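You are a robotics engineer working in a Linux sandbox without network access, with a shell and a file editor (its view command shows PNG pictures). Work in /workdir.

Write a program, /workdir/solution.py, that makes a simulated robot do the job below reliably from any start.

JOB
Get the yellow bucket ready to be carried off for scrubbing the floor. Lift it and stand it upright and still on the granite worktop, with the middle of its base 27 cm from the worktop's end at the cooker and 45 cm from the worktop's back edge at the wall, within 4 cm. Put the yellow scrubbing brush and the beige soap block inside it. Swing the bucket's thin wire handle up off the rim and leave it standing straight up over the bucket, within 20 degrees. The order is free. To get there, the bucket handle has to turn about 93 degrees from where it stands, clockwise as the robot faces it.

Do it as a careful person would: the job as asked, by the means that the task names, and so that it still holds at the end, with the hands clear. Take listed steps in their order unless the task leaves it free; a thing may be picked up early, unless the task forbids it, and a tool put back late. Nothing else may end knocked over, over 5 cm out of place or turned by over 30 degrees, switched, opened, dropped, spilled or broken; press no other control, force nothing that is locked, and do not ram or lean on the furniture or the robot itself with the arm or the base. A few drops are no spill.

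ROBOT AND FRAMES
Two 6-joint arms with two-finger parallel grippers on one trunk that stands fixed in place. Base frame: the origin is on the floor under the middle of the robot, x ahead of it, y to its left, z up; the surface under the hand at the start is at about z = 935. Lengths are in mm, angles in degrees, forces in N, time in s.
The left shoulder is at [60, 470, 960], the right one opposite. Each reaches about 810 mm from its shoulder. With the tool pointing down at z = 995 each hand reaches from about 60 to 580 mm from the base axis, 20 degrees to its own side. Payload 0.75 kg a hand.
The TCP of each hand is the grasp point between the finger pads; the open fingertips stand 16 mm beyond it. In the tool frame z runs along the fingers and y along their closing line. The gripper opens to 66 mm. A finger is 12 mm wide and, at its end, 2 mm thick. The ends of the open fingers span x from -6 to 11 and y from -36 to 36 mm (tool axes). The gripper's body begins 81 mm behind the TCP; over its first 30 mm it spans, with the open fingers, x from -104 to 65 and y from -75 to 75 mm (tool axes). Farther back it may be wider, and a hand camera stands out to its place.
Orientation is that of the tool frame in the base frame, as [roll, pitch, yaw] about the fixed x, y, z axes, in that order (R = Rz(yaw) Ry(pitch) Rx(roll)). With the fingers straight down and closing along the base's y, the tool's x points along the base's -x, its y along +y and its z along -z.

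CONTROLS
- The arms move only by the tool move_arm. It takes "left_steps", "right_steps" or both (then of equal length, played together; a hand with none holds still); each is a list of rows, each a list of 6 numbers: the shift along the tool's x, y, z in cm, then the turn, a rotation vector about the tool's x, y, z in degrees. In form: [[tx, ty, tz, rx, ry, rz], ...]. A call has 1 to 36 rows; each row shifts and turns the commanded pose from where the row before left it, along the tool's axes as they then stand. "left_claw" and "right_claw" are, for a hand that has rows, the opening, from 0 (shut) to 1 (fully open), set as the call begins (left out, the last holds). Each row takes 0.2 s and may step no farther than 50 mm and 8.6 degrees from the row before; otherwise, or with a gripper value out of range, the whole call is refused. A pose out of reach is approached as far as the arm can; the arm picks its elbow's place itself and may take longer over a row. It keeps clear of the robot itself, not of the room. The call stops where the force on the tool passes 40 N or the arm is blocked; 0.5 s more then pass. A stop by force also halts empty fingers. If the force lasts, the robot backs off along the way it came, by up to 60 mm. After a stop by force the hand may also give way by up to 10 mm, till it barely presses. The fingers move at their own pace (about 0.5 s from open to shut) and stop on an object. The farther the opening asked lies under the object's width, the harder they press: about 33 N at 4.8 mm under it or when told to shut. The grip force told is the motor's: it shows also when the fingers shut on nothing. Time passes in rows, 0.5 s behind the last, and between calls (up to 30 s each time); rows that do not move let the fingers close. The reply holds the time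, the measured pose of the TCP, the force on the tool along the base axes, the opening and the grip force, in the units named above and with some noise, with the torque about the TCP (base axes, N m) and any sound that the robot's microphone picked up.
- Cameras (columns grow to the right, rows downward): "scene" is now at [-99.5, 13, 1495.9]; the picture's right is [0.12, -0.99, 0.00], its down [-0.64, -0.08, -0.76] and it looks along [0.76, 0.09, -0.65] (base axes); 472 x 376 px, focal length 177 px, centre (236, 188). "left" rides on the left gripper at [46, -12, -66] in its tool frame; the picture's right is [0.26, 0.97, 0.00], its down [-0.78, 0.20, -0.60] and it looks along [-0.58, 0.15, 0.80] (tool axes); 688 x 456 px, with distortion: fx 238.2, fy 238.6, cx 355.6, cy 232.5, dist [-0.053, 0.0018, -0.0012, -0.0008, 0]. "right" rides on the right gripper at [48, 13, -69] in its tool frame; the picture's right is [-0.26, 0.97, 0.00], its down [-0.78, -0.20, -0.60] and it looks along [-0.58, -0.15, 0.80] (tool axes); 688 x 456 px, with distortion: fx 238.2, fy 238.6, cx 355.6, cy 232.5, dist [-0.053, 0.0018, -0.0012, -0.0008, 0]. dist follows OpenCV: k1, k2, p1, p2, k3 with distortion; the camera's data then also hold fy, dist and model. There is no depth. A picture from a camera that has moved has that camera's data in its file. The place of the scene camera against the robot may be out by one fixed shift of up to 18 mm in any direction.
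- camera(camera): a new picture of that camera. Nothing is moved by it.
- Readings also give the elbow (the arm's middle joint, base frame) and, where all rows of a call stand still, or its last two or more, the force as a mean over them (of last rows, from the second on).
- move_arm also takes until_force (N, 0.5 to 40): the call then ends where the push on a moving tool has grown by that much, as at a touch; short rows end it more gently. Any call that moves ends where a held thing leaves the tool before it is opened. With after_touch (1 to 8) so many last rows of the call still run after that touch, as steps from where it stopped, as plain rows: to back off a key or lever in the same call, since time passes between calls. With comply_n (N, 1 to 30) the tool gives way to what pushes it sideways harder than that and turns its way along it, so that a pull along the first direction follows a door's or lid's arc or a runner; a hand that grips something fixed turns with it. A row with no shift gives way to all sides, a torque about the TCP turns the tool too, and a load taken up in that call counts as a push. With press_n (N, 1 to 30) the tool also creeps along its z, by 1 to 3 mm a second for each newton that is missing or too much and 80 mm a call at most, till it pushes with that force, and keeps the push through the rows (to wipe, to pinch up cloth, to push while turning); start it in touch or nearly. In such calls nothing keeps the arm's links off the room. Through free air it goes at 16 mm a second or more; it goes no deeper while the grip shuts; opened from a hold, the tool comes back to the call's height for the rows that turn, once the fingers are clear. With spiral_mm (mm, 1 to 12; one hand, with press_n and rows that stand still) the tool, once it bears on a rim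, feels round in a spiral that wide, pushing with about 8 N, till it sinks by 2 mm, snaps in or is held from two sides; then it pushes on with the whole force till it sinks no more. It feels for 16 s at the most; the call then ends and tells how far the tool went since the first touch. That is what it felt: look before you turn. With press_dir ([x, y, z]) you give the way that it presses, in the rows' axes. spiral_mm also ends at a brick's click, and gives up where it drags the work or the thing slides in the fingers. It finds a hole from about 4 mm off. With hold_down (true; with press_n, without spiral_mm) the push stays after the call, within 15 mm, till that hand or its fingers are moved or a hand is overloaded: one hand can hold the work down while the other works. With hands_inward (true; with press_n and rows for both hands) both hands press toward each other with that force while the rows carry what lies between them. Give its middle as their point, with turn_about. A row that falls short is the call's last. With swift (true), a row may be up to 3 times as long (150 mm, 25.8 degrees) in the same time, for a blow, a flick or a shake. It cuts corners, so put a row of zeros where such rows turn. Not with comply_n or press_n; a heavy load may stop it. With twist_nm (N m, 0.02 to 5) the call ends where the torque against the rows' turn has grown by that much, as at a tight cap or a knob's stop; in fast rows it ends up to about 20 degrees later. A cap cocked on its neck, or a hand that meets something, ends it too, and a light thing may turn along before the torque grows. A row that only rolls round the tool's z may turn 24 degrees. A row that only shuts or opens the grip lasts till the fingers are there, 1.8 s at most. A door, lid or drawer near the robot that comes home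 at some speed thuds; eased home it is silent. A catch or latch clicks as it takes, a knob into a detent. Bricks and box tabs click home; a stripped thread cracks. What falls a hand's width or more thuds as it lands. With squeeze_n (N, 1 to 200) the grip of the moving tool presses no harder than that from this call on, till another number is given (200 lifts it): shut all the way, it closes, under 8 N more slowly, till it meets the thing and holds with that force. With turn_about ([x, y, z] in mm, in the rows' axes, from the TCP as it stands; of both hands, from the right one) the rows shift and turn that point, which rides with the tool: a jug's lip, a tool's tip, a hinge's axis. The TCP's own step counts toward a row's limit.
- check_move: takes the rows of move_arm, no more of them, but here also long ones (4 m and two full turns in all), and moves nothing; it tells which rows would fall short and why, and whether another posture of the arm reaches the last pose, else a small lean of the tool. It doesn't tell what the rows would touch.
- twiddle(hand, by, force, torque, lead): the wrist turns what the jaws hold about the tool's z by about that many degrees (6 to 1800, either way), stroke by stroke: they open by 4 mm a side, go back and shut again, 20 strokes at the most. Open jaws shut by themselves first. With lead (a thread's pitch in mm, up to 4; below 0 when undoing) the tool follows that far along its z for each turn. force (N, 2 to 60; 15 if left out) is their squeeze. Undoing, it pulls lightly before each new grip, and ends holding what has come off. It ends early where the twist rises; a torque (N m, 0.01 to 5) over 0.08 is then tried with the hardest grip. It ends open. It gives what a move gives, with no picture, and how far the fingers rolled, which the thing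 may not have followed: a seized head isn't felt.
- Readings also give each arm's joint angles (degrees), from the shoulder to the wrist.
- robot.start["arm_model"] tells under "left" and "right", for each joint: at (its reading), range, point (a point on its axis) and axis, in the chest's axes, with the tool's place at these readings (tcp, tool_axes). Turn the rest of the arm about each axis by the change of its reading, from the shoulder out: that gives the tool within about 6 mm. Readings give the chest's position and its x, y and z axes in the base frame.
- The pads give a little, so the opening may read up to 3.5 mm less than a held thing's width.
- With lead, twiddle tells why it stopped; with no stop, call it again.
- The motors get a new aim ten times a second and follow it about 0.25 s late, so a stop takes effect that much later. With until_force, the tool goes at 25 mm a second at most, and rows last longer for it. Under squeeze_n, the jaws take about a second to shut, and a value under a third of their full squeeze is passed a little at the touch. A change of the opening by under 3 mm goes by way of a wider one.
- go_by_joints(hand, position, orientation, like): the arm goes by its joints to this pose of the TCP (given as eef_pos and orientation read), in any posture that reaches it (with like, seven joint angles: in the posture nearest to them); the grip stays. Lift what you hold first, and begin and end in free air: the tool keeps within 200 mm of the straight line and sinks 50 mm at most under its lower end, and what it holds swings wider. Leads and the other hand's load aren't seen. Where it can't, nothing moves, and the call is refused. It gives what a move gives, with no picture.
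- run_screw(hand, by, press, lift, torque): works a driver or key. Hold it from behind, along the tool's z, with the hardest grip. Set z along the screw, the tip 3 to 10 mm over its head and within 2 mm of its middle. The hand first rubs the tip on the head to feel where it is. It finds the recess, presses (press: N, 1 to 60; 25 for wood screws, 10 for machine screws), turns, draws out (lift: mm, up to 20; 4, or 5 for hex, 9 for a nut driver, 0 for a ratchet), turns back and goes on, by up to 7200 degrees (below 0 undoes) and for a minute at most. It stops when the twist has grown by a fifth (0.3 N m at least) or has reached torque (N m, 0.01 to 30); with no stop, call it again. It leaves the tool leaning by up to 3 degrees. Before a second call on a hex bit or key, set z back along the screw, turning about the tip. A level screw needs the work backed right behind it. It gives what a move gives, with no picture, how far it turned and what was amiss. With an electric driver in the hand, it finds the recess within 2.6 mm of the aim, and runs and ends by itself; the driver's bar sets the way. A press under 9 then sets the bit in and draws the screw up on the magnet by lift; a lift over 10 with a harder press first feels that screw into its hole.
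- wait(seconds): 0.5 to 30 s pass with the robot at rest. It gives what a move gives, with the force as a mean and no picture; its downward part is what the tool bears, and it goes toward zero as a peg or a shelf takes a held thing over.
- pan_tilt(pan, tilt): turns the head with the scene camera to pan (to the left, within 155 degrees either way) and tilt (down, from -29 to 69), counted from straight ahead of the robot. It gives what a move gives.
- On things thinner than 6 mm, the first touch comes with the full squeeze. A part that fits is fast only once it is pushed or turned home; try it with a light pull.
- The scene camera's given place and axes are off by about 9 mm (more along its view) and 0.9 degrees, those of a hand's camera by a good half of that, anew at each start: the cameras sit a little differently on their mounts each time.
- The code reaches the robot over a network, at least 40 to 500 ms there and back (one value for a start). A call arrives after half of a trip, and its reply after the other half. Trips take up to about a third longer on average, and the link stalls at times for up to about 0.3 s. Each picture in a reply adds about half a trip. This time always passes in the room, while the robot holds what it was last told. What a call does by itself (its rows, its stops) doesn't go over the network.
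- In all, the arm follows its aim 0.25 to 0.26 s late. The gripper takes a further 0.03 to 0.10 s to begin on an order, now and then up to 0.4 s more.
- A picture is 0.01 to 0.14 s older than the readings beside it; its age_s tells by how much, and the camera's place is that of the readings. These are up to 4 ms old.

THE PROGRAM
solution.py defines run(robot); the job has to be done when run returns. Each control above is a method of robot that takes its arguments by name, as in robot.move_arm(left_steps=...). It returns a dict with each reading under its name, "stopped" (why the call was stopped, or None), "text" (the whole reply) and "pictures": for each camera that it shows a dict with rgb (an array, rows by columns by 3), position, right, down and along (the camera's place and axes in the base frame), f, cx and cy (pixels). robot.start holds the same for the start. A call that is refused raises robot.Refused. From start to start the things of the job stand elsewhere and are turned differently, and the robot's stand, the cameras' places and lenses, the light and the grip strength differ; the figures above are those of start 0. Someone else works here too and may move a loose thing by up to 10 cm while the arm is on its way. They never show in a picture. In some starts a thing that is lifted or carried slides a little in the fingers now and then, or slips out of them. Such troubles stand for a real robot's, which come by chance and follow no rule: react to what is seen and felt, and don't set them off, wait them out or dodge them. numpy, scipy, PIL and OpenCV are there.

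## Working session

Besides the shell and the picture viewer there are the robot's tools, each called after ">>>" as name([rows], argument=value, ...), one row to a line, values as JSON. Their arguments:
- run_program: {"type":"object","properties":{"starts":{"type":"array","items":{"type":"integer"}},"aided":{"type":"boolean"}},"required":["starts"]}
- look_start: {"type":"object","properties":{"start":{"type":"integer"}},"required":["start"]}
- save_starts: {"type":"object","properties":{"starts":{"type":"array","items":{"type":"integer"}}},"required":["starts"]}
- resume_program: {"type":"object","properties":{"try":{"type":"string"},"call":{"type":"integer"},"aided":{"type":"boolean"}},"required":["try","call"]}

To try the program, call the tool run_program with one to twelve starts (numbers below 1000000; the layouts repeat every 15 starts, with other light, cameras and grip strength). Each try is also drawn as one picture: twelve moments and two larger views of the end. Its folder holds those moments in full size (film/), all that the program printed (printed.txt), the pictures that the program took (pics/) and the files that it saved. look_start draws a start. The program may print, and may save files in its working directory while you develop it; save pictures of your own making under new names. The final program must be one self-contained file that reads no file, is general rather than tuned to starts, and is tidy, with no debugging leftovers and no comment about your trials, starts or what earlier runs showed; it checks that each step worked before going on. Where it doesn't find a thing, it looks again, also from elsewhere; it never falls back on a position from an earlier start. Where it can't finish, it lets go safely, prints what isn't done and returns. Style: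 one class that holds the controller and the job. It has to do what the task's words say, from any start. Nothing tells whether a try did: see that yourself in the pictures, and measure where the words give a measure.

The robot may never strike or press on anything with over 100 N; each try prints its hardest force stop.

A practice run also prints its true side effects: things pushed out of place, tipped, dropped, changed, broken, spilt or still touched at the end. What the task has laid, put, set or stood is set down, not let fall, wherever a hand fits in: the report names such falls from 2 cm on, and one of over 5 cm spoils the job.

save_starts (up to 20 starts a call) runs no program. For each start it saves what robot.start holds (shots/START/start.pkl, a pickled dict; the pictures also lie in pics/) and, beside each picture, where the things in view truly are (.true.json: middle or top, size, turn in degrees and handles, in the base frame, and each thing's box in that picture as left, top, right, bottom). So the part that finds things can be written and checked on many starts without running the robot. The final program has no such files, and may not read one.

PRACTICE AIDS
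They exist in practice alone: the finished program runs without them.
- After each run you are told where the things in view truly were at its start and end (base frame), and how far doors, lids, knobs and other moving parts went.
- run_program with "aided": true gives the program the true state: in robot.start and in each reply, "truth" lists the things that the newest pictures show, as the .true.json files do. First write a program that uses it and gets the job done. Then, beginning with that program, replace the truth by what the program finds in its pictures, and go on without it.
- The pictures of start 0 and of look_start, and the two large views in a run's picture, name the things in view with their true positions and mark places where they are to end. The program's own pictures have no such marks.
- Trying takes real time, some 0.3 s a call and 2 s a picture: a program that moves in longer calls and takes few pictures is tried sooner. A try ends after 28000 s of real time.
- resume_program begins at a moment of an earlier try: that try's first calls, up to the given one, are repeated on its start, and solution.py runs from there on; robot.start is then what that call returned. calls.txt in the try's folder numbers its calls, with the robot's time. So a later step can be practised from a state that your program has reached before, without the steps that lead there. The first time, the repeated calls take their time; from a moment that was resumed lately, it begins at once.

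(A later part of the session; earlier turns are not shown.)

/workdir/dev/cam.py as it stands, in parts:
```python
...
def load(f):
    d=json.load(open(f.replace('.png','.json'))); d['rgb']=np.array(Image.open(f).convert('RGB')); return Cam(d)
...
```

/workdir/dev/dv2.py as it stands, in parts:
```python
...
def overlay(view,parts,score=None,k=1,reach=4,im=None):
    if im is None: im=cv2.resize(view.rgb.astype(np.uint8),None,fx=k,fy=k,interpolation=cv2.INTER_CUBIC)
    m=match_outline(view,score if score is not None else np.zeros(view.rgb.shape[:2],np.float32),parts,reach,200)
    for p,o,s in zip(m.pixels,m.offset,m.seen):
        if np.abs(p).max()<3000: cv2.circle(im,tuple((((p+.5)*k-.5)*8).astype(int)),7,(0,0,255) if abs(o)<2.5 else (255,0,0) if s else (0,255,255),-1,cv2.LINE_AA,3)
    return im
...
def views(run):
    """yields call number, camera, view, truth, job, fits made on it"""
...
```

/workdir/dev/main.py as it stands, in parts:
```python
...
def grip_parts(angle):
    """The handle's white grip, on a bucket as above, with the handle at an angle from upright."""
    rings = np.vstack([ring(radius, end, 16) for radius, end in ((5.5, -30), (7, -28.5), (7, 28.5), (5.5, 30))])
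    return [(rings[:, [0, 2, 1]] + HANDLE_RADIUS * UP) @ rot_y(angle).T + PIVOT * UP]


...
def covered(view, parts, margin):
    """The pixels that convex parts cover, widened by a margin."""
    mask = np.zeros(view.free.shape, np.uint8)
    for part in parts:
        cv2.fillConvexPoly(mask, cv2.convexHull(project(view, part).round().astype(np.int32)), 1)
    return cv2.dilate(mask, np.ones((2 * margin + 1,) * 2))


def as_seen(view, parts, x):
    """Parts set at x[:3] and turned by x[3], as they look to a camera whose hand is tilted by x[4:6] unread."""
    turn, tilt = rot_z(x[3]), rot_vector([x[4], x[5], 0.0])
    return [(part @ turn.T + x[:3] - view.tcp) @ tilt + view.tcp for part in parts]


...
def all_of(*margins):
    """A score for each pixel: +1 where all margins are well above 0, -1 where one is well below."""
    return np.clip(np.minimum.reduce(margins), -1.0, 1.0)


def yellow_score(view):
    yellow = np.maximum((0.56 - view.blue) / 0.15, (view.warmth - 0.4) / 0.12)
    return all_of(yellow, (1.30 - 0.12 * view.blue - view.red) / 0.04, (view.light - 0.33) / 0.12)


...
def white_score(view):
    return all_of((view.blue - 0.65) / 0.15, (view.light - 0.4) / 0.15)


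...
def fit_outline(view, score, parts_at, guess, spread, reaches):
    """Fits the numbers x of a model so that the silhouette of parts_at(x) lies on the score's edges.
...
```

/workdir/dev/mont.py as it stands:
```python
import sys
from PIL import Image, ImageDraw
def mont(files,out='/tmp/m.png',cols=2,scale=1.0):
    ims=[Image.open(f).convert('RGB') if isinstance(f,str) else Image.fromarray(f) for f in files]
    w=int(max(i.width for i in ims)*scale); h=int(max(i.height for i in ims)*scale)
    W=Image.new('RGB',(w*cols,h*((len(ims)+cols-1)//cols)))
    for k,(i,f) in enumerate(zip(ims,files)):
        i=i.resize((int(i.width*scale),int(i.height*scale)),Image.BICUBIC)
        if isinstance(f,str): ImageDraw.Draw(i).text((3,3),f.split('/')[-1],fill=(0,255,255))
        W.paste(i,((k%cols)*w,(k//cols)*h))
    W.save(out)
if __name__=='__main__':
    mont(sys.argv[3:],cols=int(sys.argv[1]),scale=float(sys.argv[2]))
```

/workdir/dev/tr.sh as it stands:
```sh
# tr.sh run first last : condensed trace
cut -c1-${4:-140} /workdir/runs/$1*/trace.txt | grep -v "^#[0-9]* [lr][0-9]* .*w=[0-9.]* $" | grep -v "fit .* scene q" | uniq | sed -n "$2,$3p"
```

View /tmp/m.png

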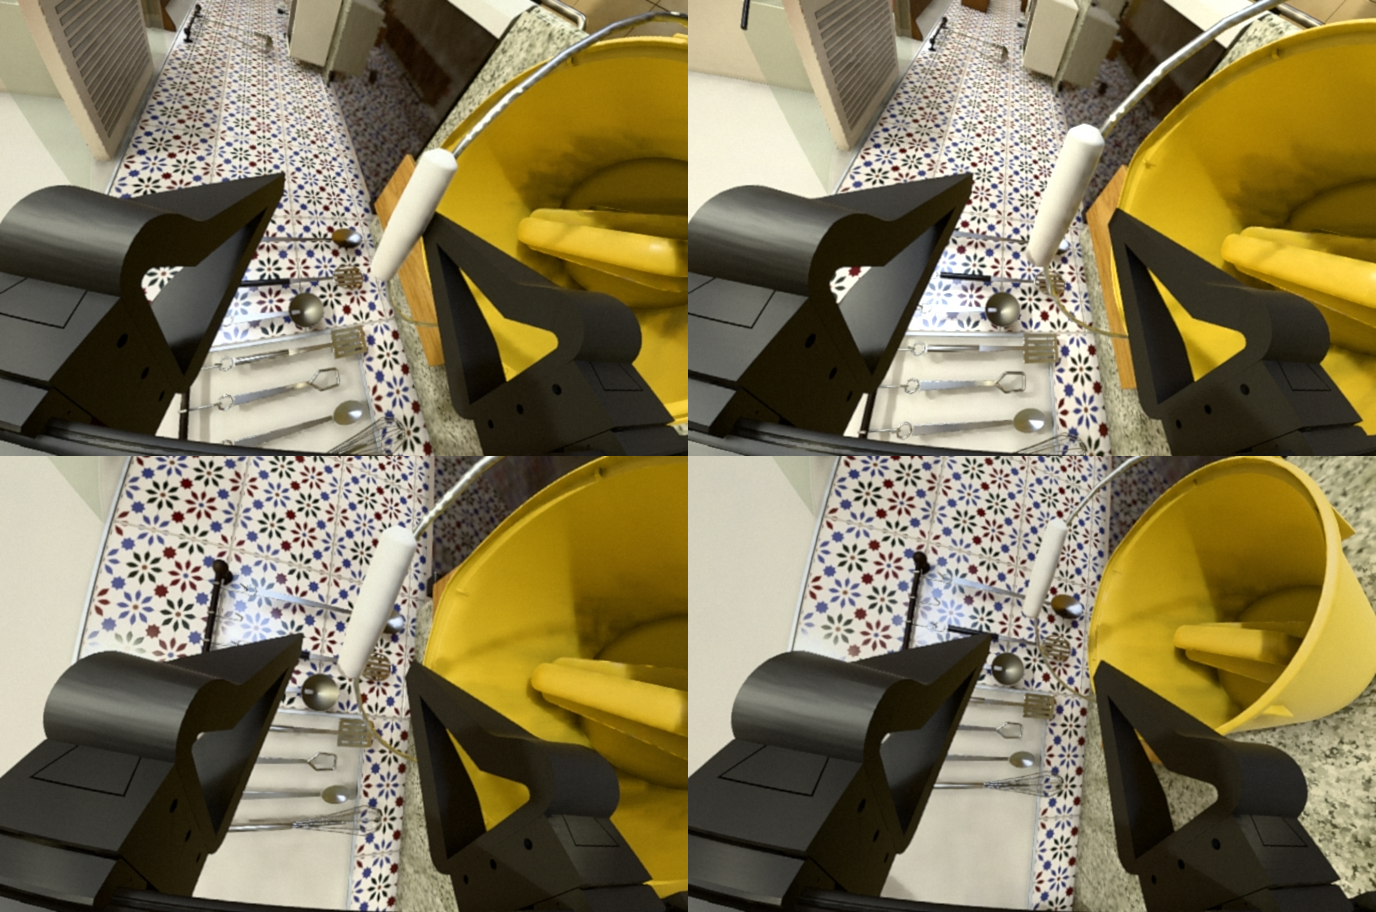

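```bash
cd /workdir/dev && cat > k4.py <<'EOF'
exec(open('dv2.py').read())
def smooth_white(view):
    return cv2.morphologyEx(all_of((view.blue - 0.8) / 0.15, (view.light - 0.55) / 0.15, (1.15-view.red)/0.05), cv2.MORPH_OPEN, cv2.getStructuringElement(cv2.MORPH_ELLIPSE,(13,13)))
ims=[]
for n,c,v,T,j,F in views('011_start0'):
    if n in (112,114,120,122):
        b=T['bucket']; H=T['bucket handle']['now']
        x=np.r_[b['centre'][:2],949,b['yaw']-90,-2,2,0]
        P=lambda x: as_seen(v,j.bucket.parts+grip_parts(x[6]),x)
        w=smooth_white(v); near=covered(v,P(x)[-1:],45)
        sc=np.maximum(yellow_score(v),np.where(near,w,-1))*v.free
        for d in ([0,0,0,0,0,0,0],[6,-6,3,5,2,2,4],[-6,6,-3,-5,-2,2,-4],[6,6,3,5,2,-2,-4]):
            f=fit_outline(v,sc,P,x+d,[12,12,8,8,2.5,2.5,8],(40,24,14,8,4))
            print(n,H,round(f.quality,2),f.x-np.r_[x[:4],0,0,0])
        ims+=[overlay(v,P(f.x),sc),np.dstack([((sc+1)*127).astype(np.uint8)]*3)]
mont(ims[0::2]+ims[1::2],cols=4,scale=0.6)
EOF
python k4.py
```

```text
112 -2.0 0.5 [-3.6 -6.4  0.7  1.6 -3.6  4.7  2.3]
112 -2.0 0.47 [ 4.1 -1.1 -1.2  1.4 -2.   1.7  0.3]
112 -2.0 0.51 [-9.6 -2.6  1.4  2.7 -2.7  6.6  0.1]
112 -2.0 0.43 [ 6.7  8.9  0.8  0.3  0.1  0.3 -3.2]
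114 -2.3 0.52 [-1.1  7.4 -1.1 -3.1 -0.1  2.5 -0. ]
114 -2.3 0.52 [-1.   6.9 -1.3 -2.9 -0.2  2.6  0.2]
114 -2.3 0.52 [-0.5  7.9 -0.7 -4.  -0.2  2.2 -0.2]
114 -2.3 0.45 [ 7.6 17.2  5.8 -3.4  0.4 -1.2 -5.7]
120 -6.3 0.42 [ -4.9 -10.1   4.5  -0.5  -4.4   4.    2.8]
120 -6.3 0.41 [-8.9 -9.5  3.5  1.2 -4.   4.9  0.5]
120 -6.3 0.4 [ -7.3 -11.8   5.    0.4  -4.9   4.6   3. ]
120 -6.3 0.39 [-2.4 -7.6  3.8  1.  -3.6  3.1  2.5]
122 -6.3 0.49 [-1.6 -5.7  1.9  1.6 -2.7  2.8  2.8]
122 -6.3 0.49 [-1.7 -7.2  1.4  4.6 -2.8  2.9  3.6]
122 -6.3 0.53 [-1.7 -7.1  2.7  0.5 -3.1  2.8  3.6]
122 -6.3 0.48 [-1.9 -4.2  1.1  1.3 -2.3  2.9  2.2]
```

View /tmp/m.png

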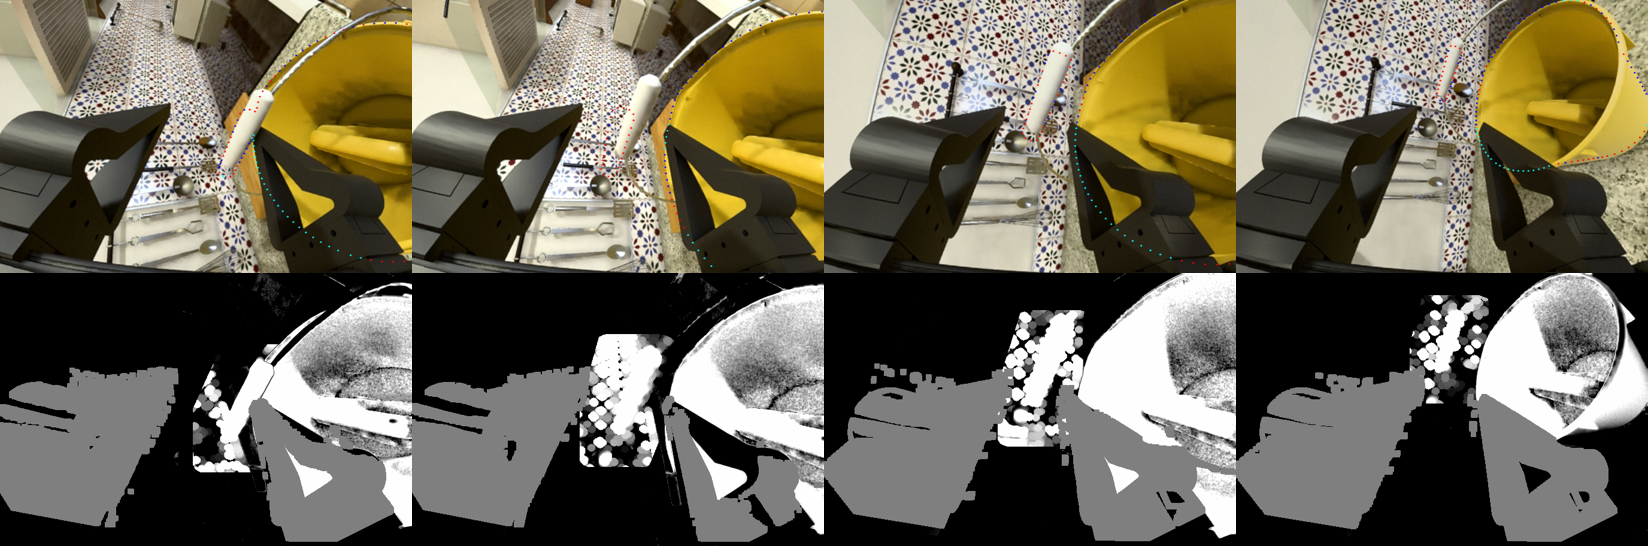

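```bash
cd /workdir/dev && cat > k5.py <<'EOF'
exec(open('dv2.py').read())
ims=[]
G={98:[427,98,945,171,0,-8],139:[413,109,969,83,8,0],158:[477,117,968,112,7,0]}
for n,c,v,T,j,F in views('013_start2'):
    if n in (96,98,135,139,156,158):
        x=np.array(G[n],float) if n in G else F['bucket']
        im=overlay(v,as_seen(v,j.bucket.parts,x),yellow_score(v)*v.free)
        im=overlay(v,as_seen(v,grip_parts(93),x),white_score(v)*v.free,im=im)
        ims.append(im); print(n,v.tcp,j.reading['left_orientation'],j.reading['left_joint angles'],T['bucket']['centre'])
mont(ims[0::2]+ims[1::2],cols=3,scale=0.8)
EOF
python k5.py
```

```text
96 [ 286.8  115.2 1184.8] [137.7, 1.3, 80.8] [74.0, -1.5, 0.0, 77.8, -37.4, 83.3, -27.1] [435.0, 87.0, 1055.0]
98 [ 313.9  113.5 1155.3] [137.3, 1.9, 80.1] [69.8, -1.2, 0.0, 83.5, -36.5, 75.1, -27.0] [435.0, 87.0, 1055.0]
135 [ 426.9  269.2 1190. ] [-121.8, 1.8, 172.8] [4.8, 5.7, 0.0, 76.1, 58.6, 95.4, 4.1] [406.0, 101.0, 1055.0]
139 [ 424.8  232.6 1168.4] [-122.5, 1.3, 173.0] [10.3, 5.9, 0.0, 79.7, 57.3, 88.9, 4.3] [406.0, 101.0, 1055.0]
156 [ 419.1  261.1 1186.9] [-122.3, -2.9, -159.4] [9.1, -9.3, 0.0, 94.0, 52.7, 69.9, 23.8] [472.0, 105.0, 1055.0]
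158 [ 431.1  229.6 1168.8] [-123.4, -3.0, -159.1] [14.6, -6.0, 0.0, 93.4, 50.7, 64.2, 25.9] [472.0, 105.0, 1055.0]
```

View /tmp/m.png

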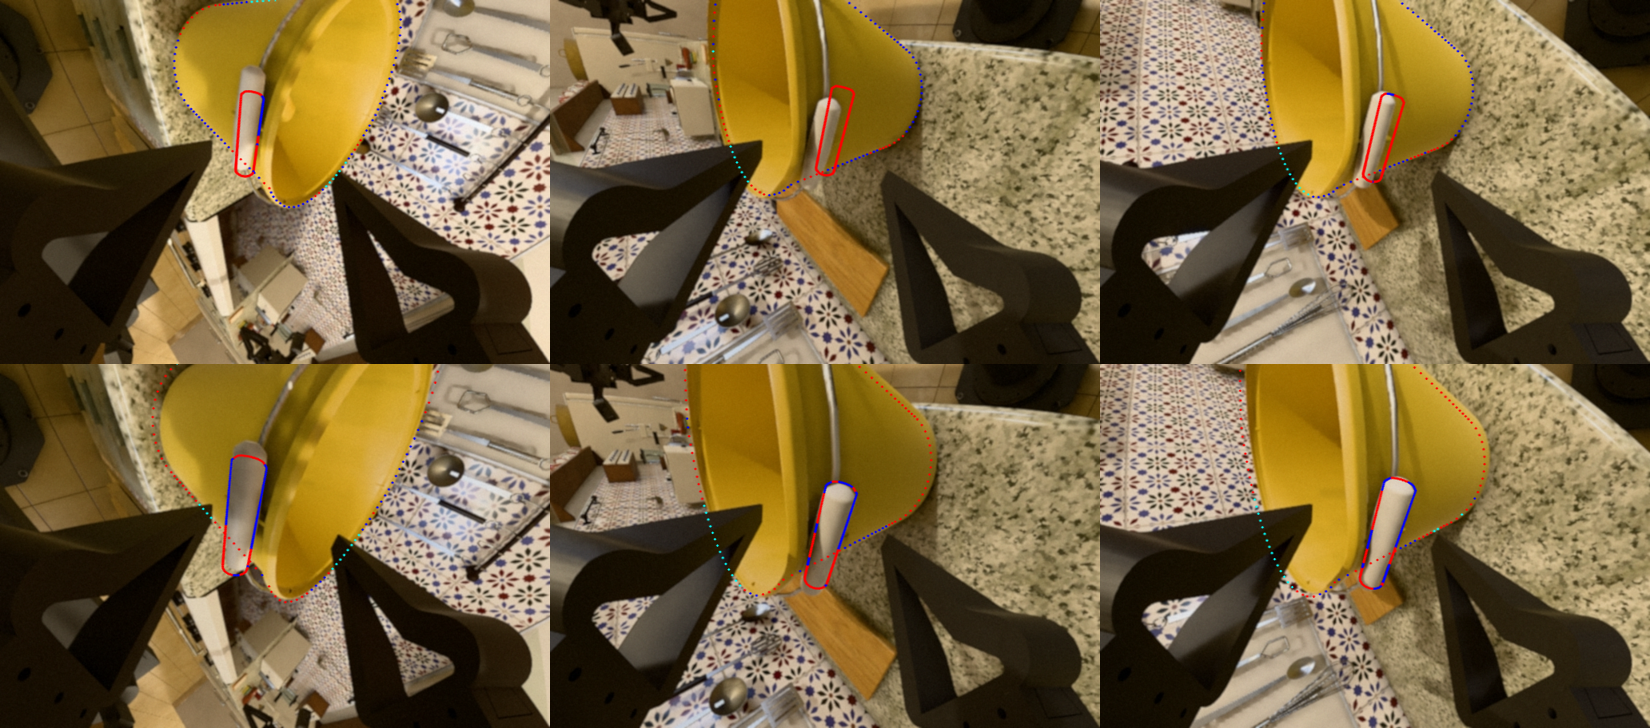

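```bash
cd /workdir/dev && python - <<'EOF'
import json,glob,math
out=[]
for d in sorted(glob.glob('/workdir/shots/*'),key=lambda s:int(s.split('/')[-1])):
    f=sorted(glob.glob(d+'/*scene*.true.json')+glob.glob(d+'/pics/*scene*.true.json'))[0]
    t=json.load(open(f)); t=t if isinstance(t,list) else list(t.values())[0]
    T={a['name']:a for a in t}; w=T.get('far worktop')
    if w: g=(w['top'][0]-10,w['top'][1]-120); out.append((int(d.split('/')[-1]),g,round(math.hypot(g[0]-60,g[1]-470)),w['yaw']))
print(out)
EOF
cat p2.py; bash tr.sh 013_start3 1 60 150
```

```text
exec(open('main.py').read())
import pickle,time,json
np.set_printoptions(precision=0, suppress=True, linewidth=200)
class Fake:
    def __init__(s,i): s.start=pickle.load(open(f'../shots/{i}/start.pkl','rb'))
    def camera(s,camera): return s.start
for i in range(15):
    j=BucketJob(Fake(i)); j.look('scene'); j.survey(); spot=j.loading_spot()
    out=f"{i} H {np.array(j.handle_side())} d {apart(spot,SHOULDER['left']):.0f}"
    for k in range(4):
        t=time.time(); hand,g,turn,way=j.plan_rim_carry(spot,j.rim_grasps(),4.0); H=j.handle_side()[0]; t=time.time()-t
        place=j.bucket.x[:3]+way[-1][0]-rim_pose(j.bucket.x,g[0]+turn,*g[1:],DROOP)[0]
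        j.votes=-(wrap(AROUND-H-turn)/6)**2; j.bucket.x[:3]=place; j.surveyed=place; j.bucket.x[3]=H+turn; a=j.handle_astray(place,H+turn); out+=f" | {hand} {g} {turn} off {abs(wrap(g[0]-H)):.0f} rest {apart(spot,place):.0f} a {a:.0f} {t:.1f}s"
        if j.is_staged(j.bucket.x,j.bucket.x[3],spot): break
    sw=j.plan_swing(); w=j.swing(*sw)
    print(out,'swing',sw,f"{ease('left',*w):.0f}")
#3 goal [493 49] bucket [474 -121] handle [-16 28] angle None
#3 carry_by_rim []
#3 plan_rim_carry -> ('right', (130, -40, 1), 80)
#4 r30 [366 -65 1213] e=[1 2 -2] w=56.0 B[479,-122,1055]y91t0 S[373,265,968]y-164t0 R[527,330,991]y-162t0
#5 fit bucket hand q0.71 err=[-5 -0 -1] yaw -12 tilt [-3 -1]
#7 fit bucket hand q0.80 err=[2 -1 3] yaw -15 tilt [-3 -3]
#7 plan_rim_carry -> ('right', (130, -40, 1), 80)
#12 r4 [422 -40 1154] e=[1 -2 5] w=4.7 B[491,-118,1057]y98t1
#13 r4 [420 -39 1183] e=[-2 1 -1] w=4.0 B[490,-120,1092]y97t2
#14 r25 [345 31 1172] e=[4 2 -12] w=4.0 B[440,85,1068]y177t1
#15 r7 [341 25 1158] e=[-0 -4 13] w=4.0 B[436,84,1059]y178t3
#16 r4 [341 25 1158] e=[-0 -4 12] w=55.4 B[439,86,1055]y178t0
#19 goal [493 51] bucket [437 86] handle [85 12] angle None
#19 stow ['soap']
#20 l25 [392 128 1221] e=[-3 -0 0] w=66.0 H93
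#21 fit bucket hand q0.84 err=[-3 3 6] yaw -3 tilt [1 -1]
#23 fit soap hand q0.95 err=[2 -4 -1] yaw -2 tilt [1 -1]
#23 plan_pick -> ((14.4), 45, 0)
#25 fit soap hand q0.78 err=[-0 2 -2] yaw -0 tilt [1 -2]
#27 fit soap hand q0.71 err=[-1 2 -2] yaw -0 tilt [1 -3]
#27 fit soap hand q0.72 err=[-1 2 -2] yaw 0 tilt [1 -2]
#29 fit soap hand q0.88 err=[-2 2 -1] yaw 1 tilt [0 -2]
#30 l4 [366 266 972] e=[-0 1 -1] w=52.6 S[373,266,968]y-164t0
#31 l5 [367 266 1020] e=[1 1 -4] w=52.6 S[373,265,1015]y-163t0
#32 l33 [426 97 1223] e=[-0 -0 -2] w=52.6 B[451,74,1055]y-180t0 S[429,93,1212]y136t11
#34 l33 [370 273 1044] e=[4 8 21] w=52.6 B[412,266,1044]y-84t81 S[376,273,1040]y-165t2 R[539,369,991]y175t0
#35 l7 [375 272 1048] e=[9 7 74] w=52.6 stopped in row 3 (left hand): the force on the tool passed its limit aB[413,265,1044]y-84t80 S[382,271,1044]y-
#35 TROUBLE in stow: stopped in row 3 (left hand): the force on the tool passed its limit at 45 N (the readings are from after the stop); the commande
#36 l25 [302 469 1158] e=[2 -1 -1] w=52.6 B[417,286,1047]y-102t80 S[300,470,1151]y-177t47 H90
#37 fit bucket none
#37 TROUBLE in survey: the bucket is not to be seen
#38 fit bucket none
#38 TROUBLE in survey: the bucket is not to be seen
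#39 fit bucket none
#39 TROUBLE in survey: the bucket is not to be seen
#40 fit bucket none
#40 TROUBLE in survey: the bucket is not to be seen
#41 fit bucket none
#41 TROUBLE in survey: the bucket is not to be seen
#42 fit bucket none
#42 TROUBLE in survey: the bucket is not to be seen
#43 fit bucket none
#43 TROUBLE in survey: the bucket is not to be seen
#44 fit bucket none
#44 TROUBLE in survey: the bucket is not to be seen
#45 fit bucket none
#45 TROUBLE in survey: the bucket is not to be seen
#46 fit bucket none
#46 TROUBLE in survey: the bucket is not to be seen
#47 fit bucket none
#47 TROUBLE in survey: the bucket is not to be seen
#47 mounts [(([2., 4., 0]), 0.68), (([-1., 4., -3]), 0.63)]Traceback (most recent call last):
  File "<stdin>", line 6, in <module>
TypeError: 'float' object is not iterable
```

```bash
cd /workdir/dev && python - <<'EOF'
import json,glob,math
out=[]
for d in sorted(glob.glob('/workdir/shots/*'),key=lambda s:int(s.split('/')[-1])):
    f=sorted(glob.glob(d+'/*scene*.true.json')+glob.glob(d+'/pics/*scene*.true.json'))[0]
    t=json.load(open(f)); t=[v for v in t.values() if isinstance(v,list) and v and isinstance(v[0],dict)][0]
    T={a['name']:a for a in t}; w=T.get('far worktop')
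    if w: g=(w['top'][0]-10,w['top'][1]-120); out.append((int(d.split('/')[-1]),int(g[0]),int(g[1]),round(math.hypot(g[0]-60,g[1]-470))))
print(out)
EOF
```

```text
[(0, 500, 50, 608), (1, 450, 50, 573), (2, 500, 50, 608), (3, 500, 50, 608), (4, 500, 50, 608), (5, 500, 50, 608), (6, 450, 0, 611), (7, 450, 100, 538), (8, 500, 50, 608), (9, 500, 50, 608), (10, 450, 50, 573), (11, 450, 0, 611), (12, 450, 100, 538), (13, 450, 50, 573), (14, 500, 100, 575)]
```

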